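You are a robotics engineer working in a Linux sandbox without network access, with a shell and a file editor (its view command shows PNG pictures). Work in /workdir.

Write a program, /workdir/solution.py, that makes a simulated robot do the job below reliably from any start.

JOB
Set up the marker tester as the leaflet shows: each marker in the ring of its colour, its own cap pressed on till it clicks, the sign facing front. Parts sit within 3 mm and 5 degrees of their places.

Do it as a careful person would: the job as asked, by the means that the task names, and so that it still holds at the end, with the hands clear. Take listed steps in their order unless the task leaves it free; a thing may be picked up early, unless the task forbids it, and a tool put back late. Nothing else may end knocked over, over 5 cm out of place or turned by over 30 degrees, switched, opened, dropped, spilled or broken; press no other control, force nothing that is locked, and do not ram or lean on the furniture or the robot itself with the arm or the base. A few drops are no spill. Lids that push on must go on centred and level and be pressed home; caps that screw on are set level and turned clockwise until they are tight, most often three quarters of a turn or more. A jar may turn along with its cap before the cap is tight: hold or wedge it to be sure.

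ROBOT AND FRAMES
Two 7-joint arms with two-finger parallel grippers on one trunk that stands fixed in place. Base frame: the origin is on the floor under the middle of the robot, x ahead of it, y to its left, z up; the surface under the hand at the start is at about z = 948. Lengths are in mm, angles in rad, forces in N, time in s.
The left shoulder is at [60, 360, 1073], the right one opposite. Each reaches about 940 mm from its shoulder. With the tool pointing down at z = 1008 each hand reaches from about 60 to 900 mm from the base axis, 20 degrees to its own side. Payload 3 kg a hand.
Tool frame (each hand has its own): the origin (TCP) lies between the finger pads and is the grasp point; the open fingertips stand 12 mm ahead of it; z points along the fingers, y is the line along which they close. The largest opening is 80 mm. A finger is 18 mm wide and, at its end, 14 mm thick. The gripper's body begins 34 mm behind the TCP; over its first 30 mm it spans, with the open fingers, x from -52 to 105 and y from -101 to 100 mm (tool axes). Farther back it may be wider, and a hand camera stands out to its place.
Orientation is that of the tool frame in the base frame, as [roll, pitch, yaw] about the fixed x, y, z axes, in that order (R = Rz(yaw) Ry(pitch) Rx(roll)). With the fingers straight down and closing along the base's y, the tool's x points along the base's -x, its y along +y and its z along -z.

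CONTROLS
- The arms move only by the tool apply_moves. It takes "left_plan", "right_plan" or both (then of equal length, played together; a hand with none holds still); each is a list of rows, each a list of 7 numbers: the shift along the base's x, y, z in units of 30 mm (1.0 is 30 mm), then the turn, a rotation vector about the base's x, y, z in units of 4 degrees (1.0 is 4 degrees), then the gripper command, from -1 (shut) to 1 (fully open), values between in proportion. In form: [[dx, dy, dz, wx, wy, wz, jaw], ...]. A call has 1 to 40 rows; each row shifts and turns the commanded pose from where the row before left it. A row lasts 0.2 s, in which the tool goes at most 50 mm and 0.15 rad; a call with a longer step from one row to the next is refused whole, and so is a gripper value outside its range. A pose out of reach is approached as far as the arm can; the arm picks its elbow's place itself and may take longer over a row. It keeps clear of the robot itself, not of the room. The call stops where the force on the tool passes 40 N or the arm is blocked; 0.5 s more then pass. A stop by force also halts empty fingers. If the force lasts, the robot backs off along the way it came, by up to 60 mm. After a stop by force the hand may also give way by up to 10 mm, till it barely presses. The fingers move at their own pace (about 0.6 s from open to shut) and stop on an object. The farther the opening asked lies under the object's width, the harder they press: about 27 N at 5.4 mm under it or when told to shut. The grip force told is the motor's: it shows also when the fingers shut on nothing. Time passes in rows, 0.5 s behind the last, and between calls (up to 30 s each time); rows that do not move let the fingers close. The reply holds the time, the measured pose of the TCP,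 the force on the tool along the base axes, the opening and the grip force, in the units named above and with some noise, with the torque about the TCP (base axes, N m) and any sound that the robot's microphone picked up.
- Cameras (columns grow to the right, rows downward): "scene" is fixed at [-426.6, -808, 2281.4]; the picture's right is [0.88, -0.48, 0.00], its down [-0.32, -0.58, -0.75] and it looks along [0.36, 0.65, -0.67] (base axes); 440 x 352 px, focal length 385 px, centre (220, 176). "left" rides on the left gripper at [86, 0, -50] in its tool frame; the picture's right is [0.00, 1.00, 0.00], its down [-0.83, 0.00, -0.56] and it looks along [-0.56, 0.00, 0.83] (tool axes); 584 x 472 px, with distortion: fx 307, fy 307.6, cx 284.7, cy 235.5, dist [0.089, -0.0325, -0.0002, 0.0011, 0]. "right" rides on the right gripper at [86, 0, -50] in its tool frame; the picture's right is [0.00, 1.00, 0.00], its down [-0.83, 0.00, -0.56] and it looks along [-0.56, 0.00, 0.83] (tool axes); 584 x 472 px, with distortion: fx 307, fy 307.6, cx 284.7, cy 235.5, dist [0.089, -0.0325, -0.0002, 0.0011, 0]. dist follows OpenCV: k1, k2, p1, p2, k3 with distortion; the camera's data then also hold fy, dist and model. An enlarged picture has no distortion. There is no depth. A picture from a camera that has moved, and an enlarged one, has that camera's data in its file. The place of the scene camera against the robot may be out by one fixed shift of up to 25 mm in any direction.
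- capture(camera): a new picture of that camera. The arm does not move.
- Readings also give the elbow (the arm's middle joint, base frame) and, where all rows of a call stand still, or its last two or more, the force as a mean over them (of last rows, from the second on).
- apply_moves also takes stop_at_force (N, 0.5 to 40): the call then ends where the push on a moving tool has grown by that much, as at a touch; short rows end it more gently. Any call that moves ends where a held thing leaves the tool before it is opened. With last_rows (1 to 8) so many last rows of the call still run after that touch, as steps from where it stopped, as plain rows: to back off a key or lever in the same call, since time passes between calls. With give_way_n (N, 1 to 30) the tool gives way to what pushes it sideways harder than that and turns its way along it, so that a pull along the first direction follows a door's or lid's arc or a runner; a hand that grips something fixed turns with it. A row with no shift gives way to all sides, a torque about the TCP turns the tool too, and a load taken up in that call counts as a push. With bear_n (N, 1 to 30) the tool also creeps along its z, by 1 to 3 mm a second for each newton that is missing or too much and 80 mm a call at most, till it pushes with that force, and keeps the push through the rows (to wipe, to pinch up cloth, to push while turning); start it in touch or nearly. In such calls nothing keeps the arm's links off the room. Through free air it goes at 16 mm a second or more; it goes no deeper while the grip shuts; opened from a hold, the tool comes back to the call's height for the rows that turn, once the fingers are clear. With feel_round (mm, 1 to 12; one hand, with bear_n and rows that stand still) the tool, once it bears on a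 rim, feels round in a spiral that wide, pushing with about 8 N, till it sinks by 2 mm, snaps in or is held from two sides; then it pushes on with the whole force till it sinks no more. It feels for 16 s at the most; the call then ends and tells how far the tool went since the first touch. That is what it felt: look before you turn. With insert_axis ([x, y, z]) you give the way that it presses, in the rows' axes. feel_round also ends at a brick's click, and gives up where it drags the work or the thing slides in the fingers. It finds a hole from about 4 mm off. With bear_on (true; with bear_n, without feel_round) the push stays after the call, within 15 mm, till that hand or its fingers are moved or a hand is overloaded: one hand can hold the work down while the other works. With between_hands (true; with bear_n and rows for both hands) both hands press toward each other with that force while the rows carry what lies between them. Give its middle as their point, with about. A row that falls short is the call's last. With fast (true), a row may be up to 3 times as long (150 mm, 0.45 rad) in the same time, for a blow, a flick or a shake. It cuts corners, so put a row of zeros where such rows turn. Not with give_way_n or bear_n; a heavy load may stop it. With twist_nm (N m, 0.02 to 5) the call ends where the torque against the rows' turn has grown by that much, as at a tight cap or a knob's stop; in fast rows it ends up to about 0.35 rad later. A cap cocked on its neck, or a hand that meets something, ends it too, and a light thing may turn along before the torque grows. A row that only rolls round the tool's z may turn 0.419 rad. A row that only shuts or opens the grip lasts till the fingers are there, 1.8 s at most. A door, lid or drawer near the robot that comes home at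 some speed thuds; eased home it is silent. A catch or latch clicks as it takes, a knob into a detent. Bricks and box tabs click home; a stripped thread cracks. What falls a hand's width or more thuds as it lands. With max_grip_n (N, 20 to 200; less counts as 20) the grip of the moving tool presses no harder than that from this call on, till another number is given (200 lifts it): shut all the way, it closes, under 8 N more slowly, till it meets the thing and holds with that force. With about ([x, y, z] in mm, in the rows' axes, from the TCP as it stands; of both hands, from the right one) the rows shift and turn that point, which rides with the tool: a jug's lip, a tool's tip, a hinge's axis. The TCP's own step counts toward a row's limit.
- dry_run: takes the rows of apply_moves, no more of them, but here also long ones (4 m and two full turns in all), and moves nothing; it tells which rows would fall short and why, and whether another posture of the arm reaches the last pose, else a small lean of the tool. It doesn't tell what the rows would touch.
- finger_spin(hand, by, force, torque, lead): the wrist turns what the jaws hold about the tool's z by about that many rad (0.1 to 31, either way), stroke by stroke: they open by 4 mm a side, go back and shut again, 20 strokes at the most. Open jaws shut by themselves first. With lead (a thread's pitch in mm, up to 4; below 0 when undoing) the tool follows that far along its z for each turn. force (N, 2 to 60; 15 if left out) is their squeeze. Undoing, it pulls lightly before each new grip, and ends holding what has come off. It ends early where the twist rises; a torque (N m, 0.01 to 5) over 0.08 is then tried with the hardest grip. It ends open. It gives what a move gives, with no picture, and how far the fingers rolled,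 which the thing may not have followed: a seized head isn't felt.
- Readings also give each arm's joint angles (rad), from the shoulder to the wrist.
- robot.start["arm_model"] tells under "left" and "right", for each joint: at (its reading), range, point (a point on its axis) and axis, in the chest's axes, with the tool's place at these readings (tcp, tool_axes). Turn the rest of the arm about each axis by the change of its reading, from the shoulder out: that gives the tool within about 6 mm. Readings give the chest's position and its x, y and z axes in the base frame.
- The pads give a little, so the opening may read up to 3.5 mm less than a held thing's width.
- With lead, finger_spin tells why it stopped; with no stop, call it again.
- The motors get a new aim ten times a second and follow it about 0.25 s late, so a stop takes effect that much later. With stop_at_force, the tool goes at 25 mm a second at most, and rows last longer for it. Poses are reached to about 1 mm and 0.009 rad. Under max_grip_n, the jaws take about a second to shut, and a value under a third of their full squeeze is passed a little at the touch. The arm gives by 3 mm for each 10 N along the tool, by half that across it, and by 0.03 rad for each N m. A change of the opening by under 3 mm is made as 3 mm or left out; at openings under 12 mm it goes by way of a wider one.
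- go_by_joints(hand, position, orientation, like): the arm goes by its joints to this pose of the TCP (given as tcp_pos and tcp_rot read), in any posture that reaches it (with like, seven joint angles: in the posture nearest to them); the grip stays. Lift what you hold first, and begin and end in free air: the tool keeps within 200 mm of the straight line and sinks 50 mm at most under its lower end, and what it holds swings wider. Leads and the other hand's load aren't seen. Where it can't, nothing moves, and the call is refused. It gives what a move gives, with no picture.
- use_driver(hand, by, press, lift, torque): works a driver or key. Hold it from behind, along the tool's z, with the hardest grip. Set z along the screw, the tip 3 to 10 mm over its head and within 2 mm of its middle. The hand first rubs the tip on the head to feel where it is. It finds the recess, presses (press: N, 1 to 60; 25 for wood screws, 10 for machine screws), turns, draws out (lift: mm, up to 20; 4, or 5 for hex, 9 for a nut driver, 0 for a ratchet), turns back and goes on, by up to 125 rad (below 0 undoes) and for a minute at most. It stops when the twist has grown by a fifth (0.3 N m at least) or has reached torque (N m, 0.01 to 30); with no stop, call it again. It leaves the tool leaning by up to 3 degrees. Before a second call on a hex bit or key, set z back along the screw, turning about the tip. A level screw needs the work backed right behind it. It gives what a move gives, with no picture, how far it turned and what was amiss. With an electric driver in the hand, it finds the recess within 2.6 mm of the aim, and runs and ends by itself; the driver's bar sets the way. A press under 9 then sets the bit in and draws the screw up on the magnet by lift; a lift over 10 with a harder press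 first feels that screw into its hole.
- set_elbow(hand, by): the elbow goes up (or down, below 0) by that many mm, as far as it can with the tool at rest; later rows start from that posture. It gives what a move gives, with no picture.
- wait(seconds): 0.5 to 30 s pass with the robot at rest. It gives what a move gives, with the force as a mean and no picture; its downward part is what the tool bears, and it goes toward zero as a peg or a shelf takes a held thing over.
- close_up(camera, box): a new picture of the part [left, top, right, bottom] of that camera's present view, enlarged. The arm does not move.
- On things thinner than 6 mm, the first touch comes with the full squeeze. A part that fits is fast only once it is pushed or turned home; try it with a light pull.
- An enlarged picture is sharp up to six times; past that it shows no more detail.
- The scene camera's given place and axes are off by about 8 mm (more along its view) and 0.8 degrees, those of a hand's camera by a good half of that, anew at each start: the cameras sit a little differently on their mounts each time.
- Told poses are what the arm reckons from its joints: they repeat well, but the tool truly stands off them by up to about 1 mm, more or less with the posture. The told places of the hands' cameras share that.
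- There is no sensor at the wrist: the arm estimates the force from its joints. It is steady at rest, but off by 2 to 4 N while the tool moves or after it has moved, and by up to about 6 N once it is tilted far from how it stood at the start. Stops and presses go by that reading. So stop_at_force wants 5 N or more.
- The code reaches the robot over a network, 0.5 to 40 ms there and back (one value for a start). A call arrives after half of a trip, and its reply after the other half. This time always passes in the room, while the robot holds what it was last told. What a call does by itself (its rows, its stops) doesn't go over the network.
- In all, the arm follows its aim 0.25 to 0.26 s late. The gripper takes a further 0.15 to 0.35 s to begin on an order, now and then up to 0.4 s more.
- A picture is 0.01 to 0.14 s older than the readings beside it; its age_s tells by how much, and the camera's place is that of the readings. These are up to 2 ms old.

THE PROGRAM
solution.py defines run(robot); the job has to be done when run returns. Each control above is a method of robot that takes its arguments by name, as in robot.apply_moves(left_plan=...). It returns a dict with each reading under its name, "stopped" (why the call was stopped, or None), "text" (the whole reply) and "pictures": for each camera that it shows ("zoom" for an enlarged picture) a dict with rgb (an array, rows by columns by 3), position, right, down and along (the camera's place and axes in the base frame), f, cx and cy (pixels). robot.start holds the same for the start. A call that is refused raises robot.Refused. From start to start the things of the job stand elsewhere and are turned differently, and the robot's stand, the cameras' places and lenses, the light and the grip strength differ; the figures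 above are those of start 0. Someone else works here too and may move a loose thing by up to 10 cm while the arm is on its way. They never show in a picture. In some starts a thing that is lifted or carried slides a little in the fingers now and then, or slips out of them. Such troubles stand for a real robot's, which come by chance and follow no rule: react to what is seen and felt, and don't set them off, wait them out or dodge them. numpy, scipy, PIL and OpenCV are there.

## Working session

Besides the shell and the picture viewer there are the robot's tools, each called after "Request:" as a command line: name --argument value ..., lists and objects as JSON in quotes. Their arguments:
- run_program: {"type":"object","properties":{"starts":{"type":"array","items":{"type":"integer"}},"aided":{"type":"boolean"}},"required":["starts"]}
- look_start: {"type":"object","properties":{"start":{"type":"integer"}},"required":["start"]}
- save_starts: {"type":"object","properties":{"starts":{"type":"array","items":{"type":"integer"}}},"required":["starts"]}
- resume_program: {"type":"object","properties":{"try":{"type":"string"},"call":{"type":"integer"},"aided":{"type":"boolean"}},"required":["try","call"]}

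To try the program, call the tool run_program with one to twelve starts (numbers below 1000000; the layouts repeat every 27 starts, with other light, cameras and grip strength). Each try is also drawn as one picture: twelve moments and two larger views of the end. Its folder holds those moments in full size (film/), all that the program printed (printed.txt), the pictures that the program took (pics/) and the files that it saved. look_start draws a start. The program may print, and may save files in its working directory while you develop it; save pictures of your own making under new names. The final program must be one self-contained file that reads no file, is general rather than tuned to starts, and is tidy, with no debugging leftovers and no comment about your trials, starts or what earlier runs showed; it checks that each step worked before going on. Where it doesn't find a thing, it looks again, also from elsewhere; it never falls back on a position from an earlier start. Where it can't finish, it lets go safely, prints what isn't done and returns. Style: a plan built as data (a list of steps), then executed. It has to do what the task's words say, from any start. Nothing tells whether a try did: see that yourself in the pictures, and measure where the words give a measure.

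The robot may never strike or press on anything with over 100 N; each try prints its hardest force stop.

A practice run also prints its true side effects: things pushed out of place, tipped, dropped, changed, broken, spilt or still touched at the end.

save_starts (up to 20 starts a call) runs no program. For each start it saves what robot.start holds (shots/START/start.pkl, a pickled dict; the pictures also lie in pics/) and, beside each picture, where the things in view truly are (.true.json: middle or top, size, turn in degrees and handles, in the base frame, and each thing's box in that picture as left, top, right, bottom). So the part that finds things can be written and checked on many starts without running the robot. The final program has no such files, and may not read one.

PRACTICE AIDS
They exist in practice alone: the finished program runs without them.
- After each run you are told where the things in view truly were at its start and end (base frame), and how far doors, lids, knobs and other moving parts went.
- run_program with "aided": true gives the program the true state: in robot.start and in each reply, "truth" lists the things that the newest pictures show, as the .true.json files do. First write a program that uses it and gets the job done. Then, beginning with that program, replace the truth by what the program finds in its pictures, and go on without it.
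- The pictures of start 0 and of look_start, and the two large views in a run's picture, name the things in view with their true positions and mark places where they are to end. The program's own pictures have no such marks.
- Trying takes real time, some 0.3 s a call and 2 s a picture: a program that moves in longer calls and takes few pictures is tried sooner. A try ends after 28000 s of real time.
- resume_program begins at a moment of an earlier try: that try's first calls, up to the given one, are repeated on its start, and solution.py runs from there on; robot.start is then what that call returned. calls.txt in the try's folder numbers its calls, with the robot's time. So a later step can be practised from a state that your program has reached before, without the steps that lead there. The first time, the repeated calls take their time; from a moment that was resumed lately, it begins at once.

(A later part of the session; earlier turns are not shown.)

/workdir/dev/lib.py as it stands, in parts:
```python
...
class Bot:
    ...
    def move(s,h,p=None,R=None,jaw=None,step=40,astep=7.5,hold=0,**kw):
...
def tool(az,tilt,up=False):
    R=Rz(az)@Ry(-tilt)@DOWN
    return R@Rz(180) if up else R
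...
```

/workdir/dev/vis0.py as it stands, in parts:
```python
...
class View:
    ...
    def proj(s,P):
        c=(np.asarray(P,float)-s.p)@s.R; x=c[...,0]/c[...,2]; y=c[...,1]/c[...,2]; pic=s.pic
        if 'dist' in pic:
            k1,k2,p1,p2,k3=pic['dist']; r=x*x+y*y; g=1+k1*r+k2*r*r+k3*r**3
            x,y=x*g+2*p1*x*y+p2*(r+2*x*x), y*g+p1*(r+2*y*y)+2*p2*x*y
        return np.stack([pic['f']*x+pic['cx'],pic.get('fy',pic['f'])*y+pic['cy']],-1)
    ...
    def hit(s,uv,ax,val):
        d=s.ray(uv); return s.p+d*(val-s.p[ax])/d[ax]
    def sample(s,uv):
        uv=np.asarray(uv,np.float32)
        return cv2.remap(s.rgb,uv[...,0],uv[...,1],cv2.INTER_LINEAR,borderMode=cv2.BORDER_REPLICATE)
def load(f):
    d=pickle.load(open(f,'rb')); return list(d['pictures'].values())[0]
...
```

View /workdir/pics/a.png

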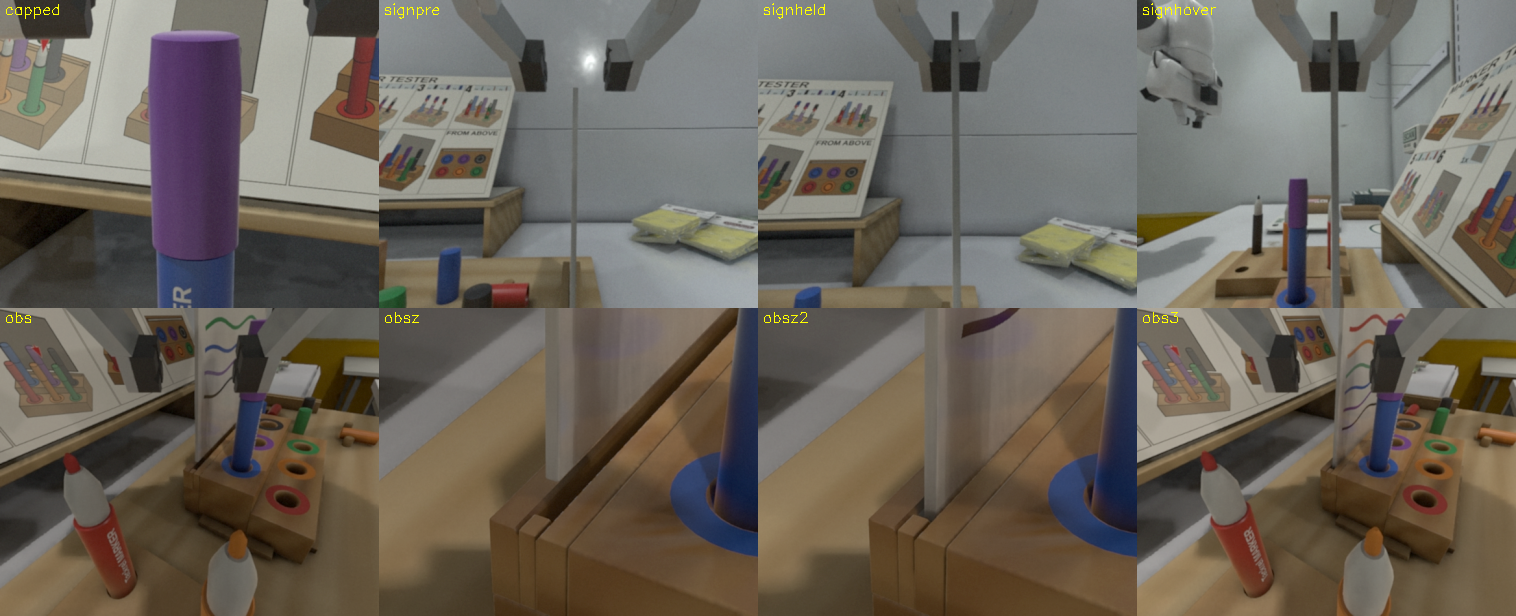

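```bash
cd /workdir; tail -9 runs/007_start0/calls.txt; cat dev/lib.py > solution.py; cat >> solution.py <<'EOF'
def show(b,h,tag):
    r=b.last
    print(tag,r['time'],r[h+'_tcp_pos'],r[h+'_tcp_rot'],'F',r[h+'_contact_force'],'o',r[h+'_opening'],flush=True)
def sg(b,tag):
    print('   SIGN',tag,[(t['centre'],t['tilt'],t['foot_top_z']) for t in b.r.capture(camera='left')['truth'] if t['name']=='marker sign'])
def run(robot):
    b=Bot(robot); h='right'; j=lambda o:o/40-1; b.jaw[h]=-1; R=tool(90,60)
    show(b,h,'start'); sg(b,'held')
    for x,f in ((790,6),(790.7,6),(791.5,0),(790,0)):
        b.move(h,[x,-3,1160],R,hold=2); b.move(h,[x,-3,1160],R,hold=2)
        if f: b.last=robot.apply_moves(right_plan=[[0,0,0,0,0,0,-1]]*8,bear_n=f,insert_axis=[0,0,-1])
        else: b.move(h,[x,-3,1156.5],R,hold=2)
        show(b,h,'set'); sg(b,'set')
        b.jaw[h]=j(14); b.last=robot.apply_moves(right_plan=[[0,0,0,0,0,0,j(14)]]); show(b,h,'open'); sg(b,'open')
        b.last=robot.wait(seconds=2); sg(b,'2s')
        b.last=robot.apply_moves(right_plan=[[0,0,0,0,0,0,j(30)]]); b.last=robot.wait(seconds=6); sg(b,'8s')
        b.move(h,jaw=-1)
EOF
```

```text
60 81.9 s apply_moves
61 81.9 s capture
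62 81.9 s close_up
63 84.9 s apply_moves
64 85.0 s close_up
65 86.5 s apply_moves
66 87.8 s apply_moves
67 87.8 s capture
68 87.8 s capture
```

Request:
resume_program --try "runs/007_start0" --call 63 --aided true

```text
start 0: the program ran to its end; ended at 150 s after 49 calls; force stops 0; side effects: marker sign is still touched; picture: runs/008_start0/film.png
truly, at the start (base frame, mm): tester marker middle [790.0, 235.0, 1022.0], turned -90.0 degrees; tester marker middle [720.0, 235.0, 1022.0], turned -90.0 degrees; tester marker middle [790.0, 295.0, 1022.0], turned -90.0 degrees; tester marker middle [650.0, 235.0, 1022.0], turned -90.0 degrees; tester marker middle [720.0, 295.0, 1022.0], turned -90.0 degrees; tester marker middle [650.0, 295.0, 1022.0], turned -90.0 degrees; marker sign middle [755.0, -221.0, 1046.0], turned 180.0 degrees; marker cap middle [773.0, -155.0, 969.0], turned 0.0 degrees; marker cap middle [638.0, -114.0, 969.0], turned -88.0 degrees; marker cap middle [720.0, -95.0, 982.0], turned -90.0 degrees; marker cap middle [790.0, -95.0, 982.0], turned -90.0 degrees; marker cap middle [650.0, -155.0, 982.0], turned -90.0 degrees; marker cap middle [720.0, -155.0, 982.0], turned -90.0 degrees; kitchen scale tare button middle [619.0, 530.0, 967.0], slid to -0.0 (shut 0.0, open 2.0); marker kit board middle [725.0, 60.0, 965.0], turned -90.0 degrees; wooden marker stand middle [741.0, 60.0, 986.0], turned -90.0 degrees
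truly, at the end (base frame, mm): tester marker middle [790.0, 235.0, 1022.0], turned -90.0 degrees; tester marker middle [720.0, 235.0, 1022.0], turned -90.0 degrees; tester marker middle [790.0, 295.0, 1022.0], turned -90.0 degrees; tester marker middle [754.0, 112.0, 1050.0], turned -90.0 degrees; tester marker middle [720.0, 295.0, 1022.0], turned -90.0 degrees; tester marker middle [650.0, 295.0, 1022.0], turned -90.0 degrees; marker sign middle [790.0, 61.0, 1081.0], turned -90.0 degrees; marker cap middle [774.0, -155.0, 969.0], turned 0.0 degrees; marker cap middle [638.0, -116.0, 968.0], turned -88.0 degrees; marker cap middle [720.0, -95.0, 982.0], turned -90.0 degrees; marker cap middle [790.0, -95.0, 982.0], turned -90.0 degrees; marker cap middle [754.0, 112.0, 1102.0], turned -89.0 degrees; marker cap middle [720.0, -155.0, 982.0], turned -90.0 degrees; wooden marker stand middle [741.0, 60.0, 986.0], turned -90.0 degrees; marker kit board middle [725.0, 60.0, 965.0], turned -90.0 degrees; marker tester leaflet middle [988.0, 120.0, 1171.0], turned -90.0 degrees
truly, parts that move: kitchen scale tare button slides from 0 (shut) to 2 (open) mm: -0 at the start, -0 to -0 on the way, -0 at the end
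start 84.9 [789.6, -4.2, 1156.3] [-3.14, 1.051, -1.569] F [2.3, -2.5, 1.7] o 3.1
   SIGN held [([789.0, 59.0, 1082.0], 0, [994.0, 1169.0])]
set 89.3 [789.4, -3.3, 1156.2] [-3.129, 1.051, -1.56] F [2.8, -2.6, 6.4] o 3.1
   SIGN set [([790.0, 60.0, 1082.0], 0, [994.0, 1169.0])]
open 90.9 [789.4, -3.3, 1156.2] [-3.13, 1.05, -1.559] F [2.5, -3.0, 1.4] o 14.0
   SIGN open [([787.0, 60.0, 1081.0], 2, [994.0, 1169.0])]
   SIGN 2s [([787.0, 60.0, 1081.0], 2, [994.0, 1169.0])]
   SIGN 8s [([786.0, 60.0, 1081.0], 3, [994.0, 1169.0])]
set 106.5 [790.6, -3.4, 1156.1] [-3.141, 1.047, -1.569] F [1.6, -0.6, 4.9] o 3.1
   SIGN set [([790.0, 60.0, 1081.0], 0, [994.0, 1169.0])]
open 108.0 [790.6, -3.7, 1156.1] [-3.141, 1.047, -1.571] F [2.4, -2.0, -0.8] o 14.0
   SIGN open [([788.0, 60.0, 1081.0], 2, [994.0, 1169.0])]
   SIGN 2s [([788.0, 60.0, 1081.0], 2, [994.0, 1169.0])]
   SIGN 8s [([786.0, 60.0, 1081.0], 3, [994.0, 1169.0])]
set 122.5 [791.7, -2.6, 1156.7] [3.141, 1.049, -1.572] F [2.5, -2.3, 0.1] o 3.1
   SIGN set [([791.0, 61.0, 1082.0], 0, [994.0, 1170.0])]
open 123.4 [791.9, -3.1, 1156.9] [-3.117, 1.052, -1.552] F [3.8, -2.9, 0.4] o 14.0
   SIGN open [([793.0, 60.0, 1081.0], 2, [994.0, 1169.0])]
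   SIGN 2s [([793.0, 60.0, 1081.0], 2, [994.0, 1169.0])]
   SIGN 8s [([793.0, 61.0, 1081.0], 3, [994.0, 1169.0])]
set 138.2 [790.2, -2.9, 1157.0] [-3.138, 1.051, -1.569] F [2.1, -3.8, 1.4] o 3.1
   SIGN set [([790.0, 60.0, 1082.0], 0, [994.0, 1169.0])]
open 139.3 [790.1, -2.8, 1156.6] [-3.138, 1.051, -1.569] F [3.2, -3.7, 1.3] o 14.0
   SIGN open [([790.0, 61.0, 1081.0], 0, [994.0, 1169.0])]
   SIGN 2s [([790.0, 61.0, 1081.0], 0, [994.0, 1169.0])]
   SIGN 8s [([790.0, 61.0, 1081.0], 0, [994.0, 1169.0])]
```

```bash
cd /workdir; cat runs/008_start0/printed.txt | cut -c1-160
```

```text
start 84.9 [789.6, -4.2, 1156.3] [-3.14, 1.051, -1.569] F [2.3, -2.5, 1.7] o 3.1
   SIGN held [([789.0, 59.0, 1082.0], 0, [994.0, 1169.0])]
set 89.3 [789.4, -3.3, 1156.2] [-3.129, 1.051, -1.56] F [2.8, -2.6, 6.4] o 3.1
   SIGN set [([790.0, 60.0, 1082.0], 0, [994.0, 1169.0])]
open 90.9 [789.4, -3.3, 1156.2] [-3.13, 1.05, -1.559] F [2.5, -3.0, 1.4] o 14.0
   SIGN open [([787.0, 60.0, 1081.0], 2, [994.0, 1169.0])]
   SIGN 2s [([787.0, 60.0, 1081.0], 2, [994.0, 1169.0])]
   SIGN 8s [([786.0, 60.0, 1081.0], 3, [994.0, 1169.0])]
set 106.5 [790.6, -3.4, 1156.1] [-3.141, 1.047, -1.569] F [1.6, -0.6, 4.9] o 3.1
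   SIGN set [([790.0, 60.0, 1081.0], 0, [994.0, 1169.0])]
open 108.0 [790.6, -3.7, 1156.1] [-3.141, 1.047, -1.571] F [2.4, -2.0, -0.8] o 14.0
   SIGN open [([788.0, 60.0, 1081.0], 2, [994.0, 1169.0])]
   SIGN 2s [([788.0, 60.0, 1081.0], 2, [994.0, 1169.0])]
   SIGN 8s [([786.0, 60.0, 1081.0], 3, [994.0, 1169.0])]
set 122.5 [791.7, -2.6, 1156.7] [3.141, 1.049, -1.572] F [2.5, -2.3, 0.1] o 3.1
   SIGN set [([791.0, 61.0, 1082.0], 0, [994.0, 1170.0])]
open 123.4 [791.9, -3.1, 1156.9] [-3.117, 1.052, -1.552] F [3.8, -2.9, 0.4] o 14.0
   SIGN open [([793.0, 60.0, 1081.0], 2, [994.0, 1169.0])]
   SIGN 2s [([793.0, 60.0, 1081.0], 2, [994.0, 1169.0])]
   SIGN 8s [([793.0, 61.0, 1081.0], 3, [994.0, 1169.0])]
set 138.2 [790.2, -2.9, 1157.0] [-3.138, 1.051, -1.569] F [2.1, -3.8, 1.4] o 3.1
   SIGN set [([790.0, 60.0, 1082.0], 0, [994.0, 1169.0])]
open 139.3 [790.1, -2.8, 1156.6] [-3.138, 1.051, -1.569] F [3.2, -3.7, 1.3] o 14.0
   SIGN open [([790.0, 61.0, 1081.0], 0, [994.0, 1169.0])]
   SIGN 2s [([790.0, 61.0, 1081.0], 0, [994.0, 1169.0])]
   SIGN 8s [([790.0, 61.0, 1081.0], 0, [994.0, 1169.0])]
```

```bash
cd /workdir; cat > dev/colstat.py <<'EOF'
import sys,json; sys.path.insert(0,'dev')
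from vis0 import *
RING=np.array([[x,y,z] for x,z in((13,55),(-33,35)) for y in(52,0,-52)],float)
A=np.linspace(0,2*np.pi,16,endpoint=False); C=np.stack([np.cos(A),np.sin(A),0*A],1)
def hsv(c):
    h=cv2.cvtColor(np.float32(c).reshape(-1,1,3)/255,cv2.COLOR_RGB2HSV)[:,0]; h[:,2]*=255; return h
rows={}
for s in range(32):
    d=pickle.load(open(f'shots/{s}/start.pkl','rb'))
    T=[t for c in('scene','left','right') for t in json.load(open(f'shots/{s}/pics/000_{c}.true.json'))['things']]
    Y=round(([t for t in T if t['name']=='marker sign'][0]['centre'][1]+281.5)/10)*10
    for c in('left','right'):
        v=View(d['pictures'][c]); O=np.array([741,Y,959.])
        H=cv2.cvtColor(v.rgb/255,cv2.COLOR_RGB2HSV); odd=(((H[...,0]>80)|(H[...,0]<12))&(H[...,1]>.35)).astype(np.float32)
        uv=v.proj(O+RING[:,None]+C*14.7)
        if uv[...,0].min()<10 or uv[...,0].max()>574 or uv[...,1].max()>345: continue
        best=max(((cv2.remap(odd,np.float32(uv[...,0]+a),np.float32(uv[...,1]+b),1).sum(),a,b) for a in range(-10,11) for b in range(-10,11)))
        sh=np.array(best[1:])
        g=lambda P: np.median(v.sample((v.proj(O+np.array(P,float))+sh).reshape(1,-1,2))[0],0)
        board=g([[x,y,0] for x in(-150,-130,-110) for y in range(-100,100,20)]); table=g([[x,y,-11] for x in(-190,-200) for y in range(-100,100,20)])
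        it={'board':board,'table':table,'stand':g([[-33,26,35],[-33,-26,35],[13,26,55],[13,-26,55]]),'standface':g([[-10,y,45] for y in(-60,-30,0,30,60)])}
        for n,r in zip('blue purple black red orange green'.split(),RING): it['ring '+n]=g(r+C*14.7)
        if c=='left':
            for n,(x,y) in dict(blue=(-91,175),black=(-91,235),orange=(-21,175),purple=(-21,235),red=(49,175),green=(49,235)).items(): it['mk '+n]=g([[x,y+dy,z] for z in(50,60,70,80) for dy in(-5,0,5)])
        else:
            for n,(x,y) in dict(orange=(-91,-155),purple=(-91,-215),green=(-21,-155),black=(-21,-215),blue=(49,-155),red=(49,-215)).items():
                t=min([t for t in T if t['name']=='marker cap'],key=lambda t:np.linalg.norm(np.array(t['centre'])-O-[x,y,10]))
                it['cap '+n]=g(np.array(t['centre'])-O+C*4)
        for k,x in it.items():
            rows.setdefault(k,[]).append(np.r_[hsv(x)[0],hsv(x*np.array([130,105,66])/board)[0]])
for k,r in sorted(rows.items()):
    r=np.array(r); r[:,[0,3]]=np.where(r[:,[0,3]]>330,r[:,[0,3]]-360,r[:,[0,3]]); q=np.percentile(r,[5,50,95],axis=0)
    print(f'{k:12s}',len(r),' | '.join(' '.join(f'{x:6.2f}' if j in(1,4) else f'{x:4.0f}' for x in q[:,j]) for j in range(6)))
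EOF
python3 dev/colstat.py; python3 - <<'EOF'
import sys; sys.path.insert(0,'/workdir/dev')
from vis0 import *
M=pickle.load(open('/workdir/dev/m0.pkl','rb'))
v=View(load('/workdir/runs/004_start0/leaflet.pkl'),M['l'])
for n,p,z in [('shelf FL',(260,665),1037),('shelf FR',(1070,672),1037),('leg R',(1025,800),948),('leaflet BL',(280,655),1038),('BR',(1048,655),1038),('board back',(800,800),959)]:
    print(n,v.hit((583-p[0]/2,471-p[1]/2),2,z))
v=View(load('/workdir/runs/004_start0/markers_z.pkl'),M['l'])
for p in [(200,440),(412,440),(388,187)]: print('rack',v.hit((583-p[0],474-p[1]),2,983))
v=View(load('/workdir/runs/004_start0/caps_z.pkl'),M['r'])
for p,z in [((447,313),959),((444,290),983),((459,290),983),((416,152),983),((462,348),959),((125,308),966),((112,305),966),((68,342),966)]: print('holder',v.hit((583-p[0],474-p[1]),2,z))
EOF
```

```text
board        49   35   38   42 |   0.34   0.39   0.44 |   76  106  129 |   37   37   37 |   0.49   0.49   0.49 |  130  130  130
cap black    20   32   36  264 |   0.07   0.37   0.50 |   16   22   32 |   30   35   47 |   0.10   0.48   0.57 |   24   29   36
cap blue     20  223  224  227 |   0.61   0.65   0.76 |   46   66  115 |  221  223  227 |   0.51   0.57   0.71 |   60   72  116
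cap green    20  115  119  127 |   0.53   0.57   0.60 |   41   50   67 |  108  112  118 |   0.58   0.60   0.64 |   55   63   85
cap orange   20   26   27   28 |   0.75   0.85   0.89 |   66   96  146 |   25   26   27 |   0.79   0.87   0.91 |  109  127  181
cap purple   20  270  285  298 |   0.46   0.51   0.55 |   42   58   79 |  289  306  312 |   0.42   0.47   0.50 |   55   68   99
cap red      20    1    7    8 |   0.63   0.83   0.88 |   55   70  114 |    4    8    8 |   0.69   0.85   0.89 |   79   94  172
mk black     29   28   34   50 |   0.18   0.35   0.45 |   25   36   71 |   30   34   42 |   0.33   0.42   0.56 |   30   48   83
mk blue      29  224  229  245 |   0.17   0.48   0.61 |   61   77   92 |   98  231  249 |   0.17   0.36   0.53 |   67   76  101
mk green     29   77  114  128 |   0.26   0.42   0.52 |   50   64   83 |   73  102  112 |   0.32   0.48   0.56 |   58   74   89
mk orange    29   24   26   29 |   0.65   0.77   0.83 |   85  102  118 |   24   26   28 |   0.70   0.80   0.86 |  106  120  153
mk purple    29  -16  286  306 |   0.21   0.40   0.50 |   52   64   83 |  -13  308  322 |   0.28   0.39   0.49 |   56   74   99
mk red       29    6   13   20 |   0.48   0.62   0.79 |   75   90  109 |    8   15   21 |   0.55   0.69   0.81 |   87  110  138
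ring black   49   11   24   41 |   0.07   0.21   0.37 |   26   32   42 |   25   29   34 |   0.24   0.34   0.45 |   33   40   55
ring blue    49  224  226  230 |   0.56   0.64   0.70 |   80  108  129 |  223  225  229 |   0.49   0.58   0.63 |   96  107  148
ring green   49  117  126  134 |   0.49   0.55   0.60 |   64   79   97 |  110  118  123 |   0.53   0.54   0.58 |   83   92  119
ring orange  49   26   27   29 |   0.76   0.80   0.82 |  105  138  164 |   25   26   26 |   0.81   0.83   0.85 |  153  167  212
ring purple  49  273  278  289 |   0.50   0.54   0.57 |   71   93  109 |  289  295  302 |   0.44   0.49   0.51 |   83   93  124
ring red     49    3    5    6 |   0.73   0.76   0.79 |   76  111  136 |    4    6    8 |   0.78   0.80   0.82 |  114  132  173
stand        49   30   31   35 |   0.49   0.52   0.57 |   88  115  135 |   30   31   32 |   0.58   0.60   0.62 |  125  137  173
standface    49   26   28   30 |   0.69   0.75   0.80 |   46   58   70 |   25   27   29 |   0.75   0.79   0.83 |   62   71   91
table        49   61  197  220 |   0.02   0.06   0.11 |   84  114  140 |   41   50   60 |   0.09   0.11   0.14 |  113  132  161
shelf FL [ 883.17  341.06 1037.  ]
shelf FR [ 878.43 -105.72 1037.  ]
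leg R [ 882.61 -100.23  948.  ]
leaflet BL [ 891.7   334.02 1038.  ]
BR [ 893.6  -104.17 1038.  ]
board back [870.31  37.28 959.  ]
rack [623.98 318.18 983.  ]
rack [624.71 209.86 983.  ]
rack [813.71 206.49 983.  ]
holder [ 701.73 -216.02  959.  ]
holder [ 701.41 -207.43  983.  ]
holder [ 701.37 -215.36  983.  ]
holder [ 806.71 -210.39  983.  ]
holder [ 679.52 -219.72  959.  ]
holder [701.79 -35.7  966.  ]
holder [703.79 -28.25 966.  ]
holder [680.73  -8.14 966.  ]
```

```bash
cd /workdir; cat > dev/prof.py <<'EOF'
import sys; sys.path.insert(0,'dev')
from vis0 import *
M=pickle.load(open('dev/m0.pkl','rb'))
def rect(f,h,o,ra,rb,sc):
    v=View(load(f),M[h]); o=np.array(o,float); d=o-v.p; a=np.cross([0,0,1],d); a/=np.linalg.norm(a); print(v.p, v.pic['f'])
    A=np.arange(ra[0],ra[1],1/sc); B=np.arange(rb[1],rb[0],-1/sc)
    P=o+A[None,:,None]*a+B[:,None,None]*np.array([0,0,1.])
    im=v.sample(v.proj(P)); raw=im
    im=np.ascontiguousarray((255*(im/255)**.7).astype(np.uint8)[...,::-1])
    for t in range(ra[0],ra[1]): x=int((t-ra[0])*sc); cv2.line(im,(x,0),(x,12 if t%5==0 else 5),(0,255,255))
    for t in range(rb[0],rb[1]):
        y=int((rb[1]-t)*sc); cv2.line(im,(0,y),(12 if t%5==0 else 5,y),(0,255,255))
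        if t%5==0: cv2.putText(im,str(t),(14,y+4),0,.35,(0,255,255))
    return im,raw,A,B
a,raw,A,B=rect('runs/007_start0/capped.pkl','r',[754,112,1078],(-15,15),(-6,52),11)
g=ndi.gaussian_filter1d(raw[...,1]-raw[...,2],2,axis=1,order=1)
for z in list(range(-2,48,2))+[45]:
    i=np.argmin(abs(B-z)); l=A[g[i,:165].argmin()]; r=A[165+g[i,165:].argmax()]; print(z,round((r-l)/2,2),end='; ')
b,*_=rect('runs/006_start0/hoverz.pkl','l',[754,112,1024],(-15,15),(-16,42),11)
c,*_=rect('runs/006_start0/caphoverz.pkl','r',[754,112,1078],(-15,15),(-6,52),11)
cv2.imwrite('pics/a.png',np.hstack([a,b,c]))
EOF
python3 dev/prof.py
```

```text
[ 622.31   65.18 1138.17] 1015.4
-2 9.05; 0 9.68; 2 9.73; 4 9.73; 6 9.77; 8 9.82; 10 9.82; 12 9.73; 14 9.77; 16 9.68; 18 9.73; 20 9.68; 22 9.68; 24 9.73; 26 9.77; 28 9.77; 30 9.82; 32 9.86; 34 9.77; 36 9.77; 38 9.64; 40 9.45; 42 9.27; 44 9.14; 46 8.95; 45 9.05; [ 658.14  112.69 1079.  ] 608.2
[ 654.28   78.82 1153.43] 609.3
```

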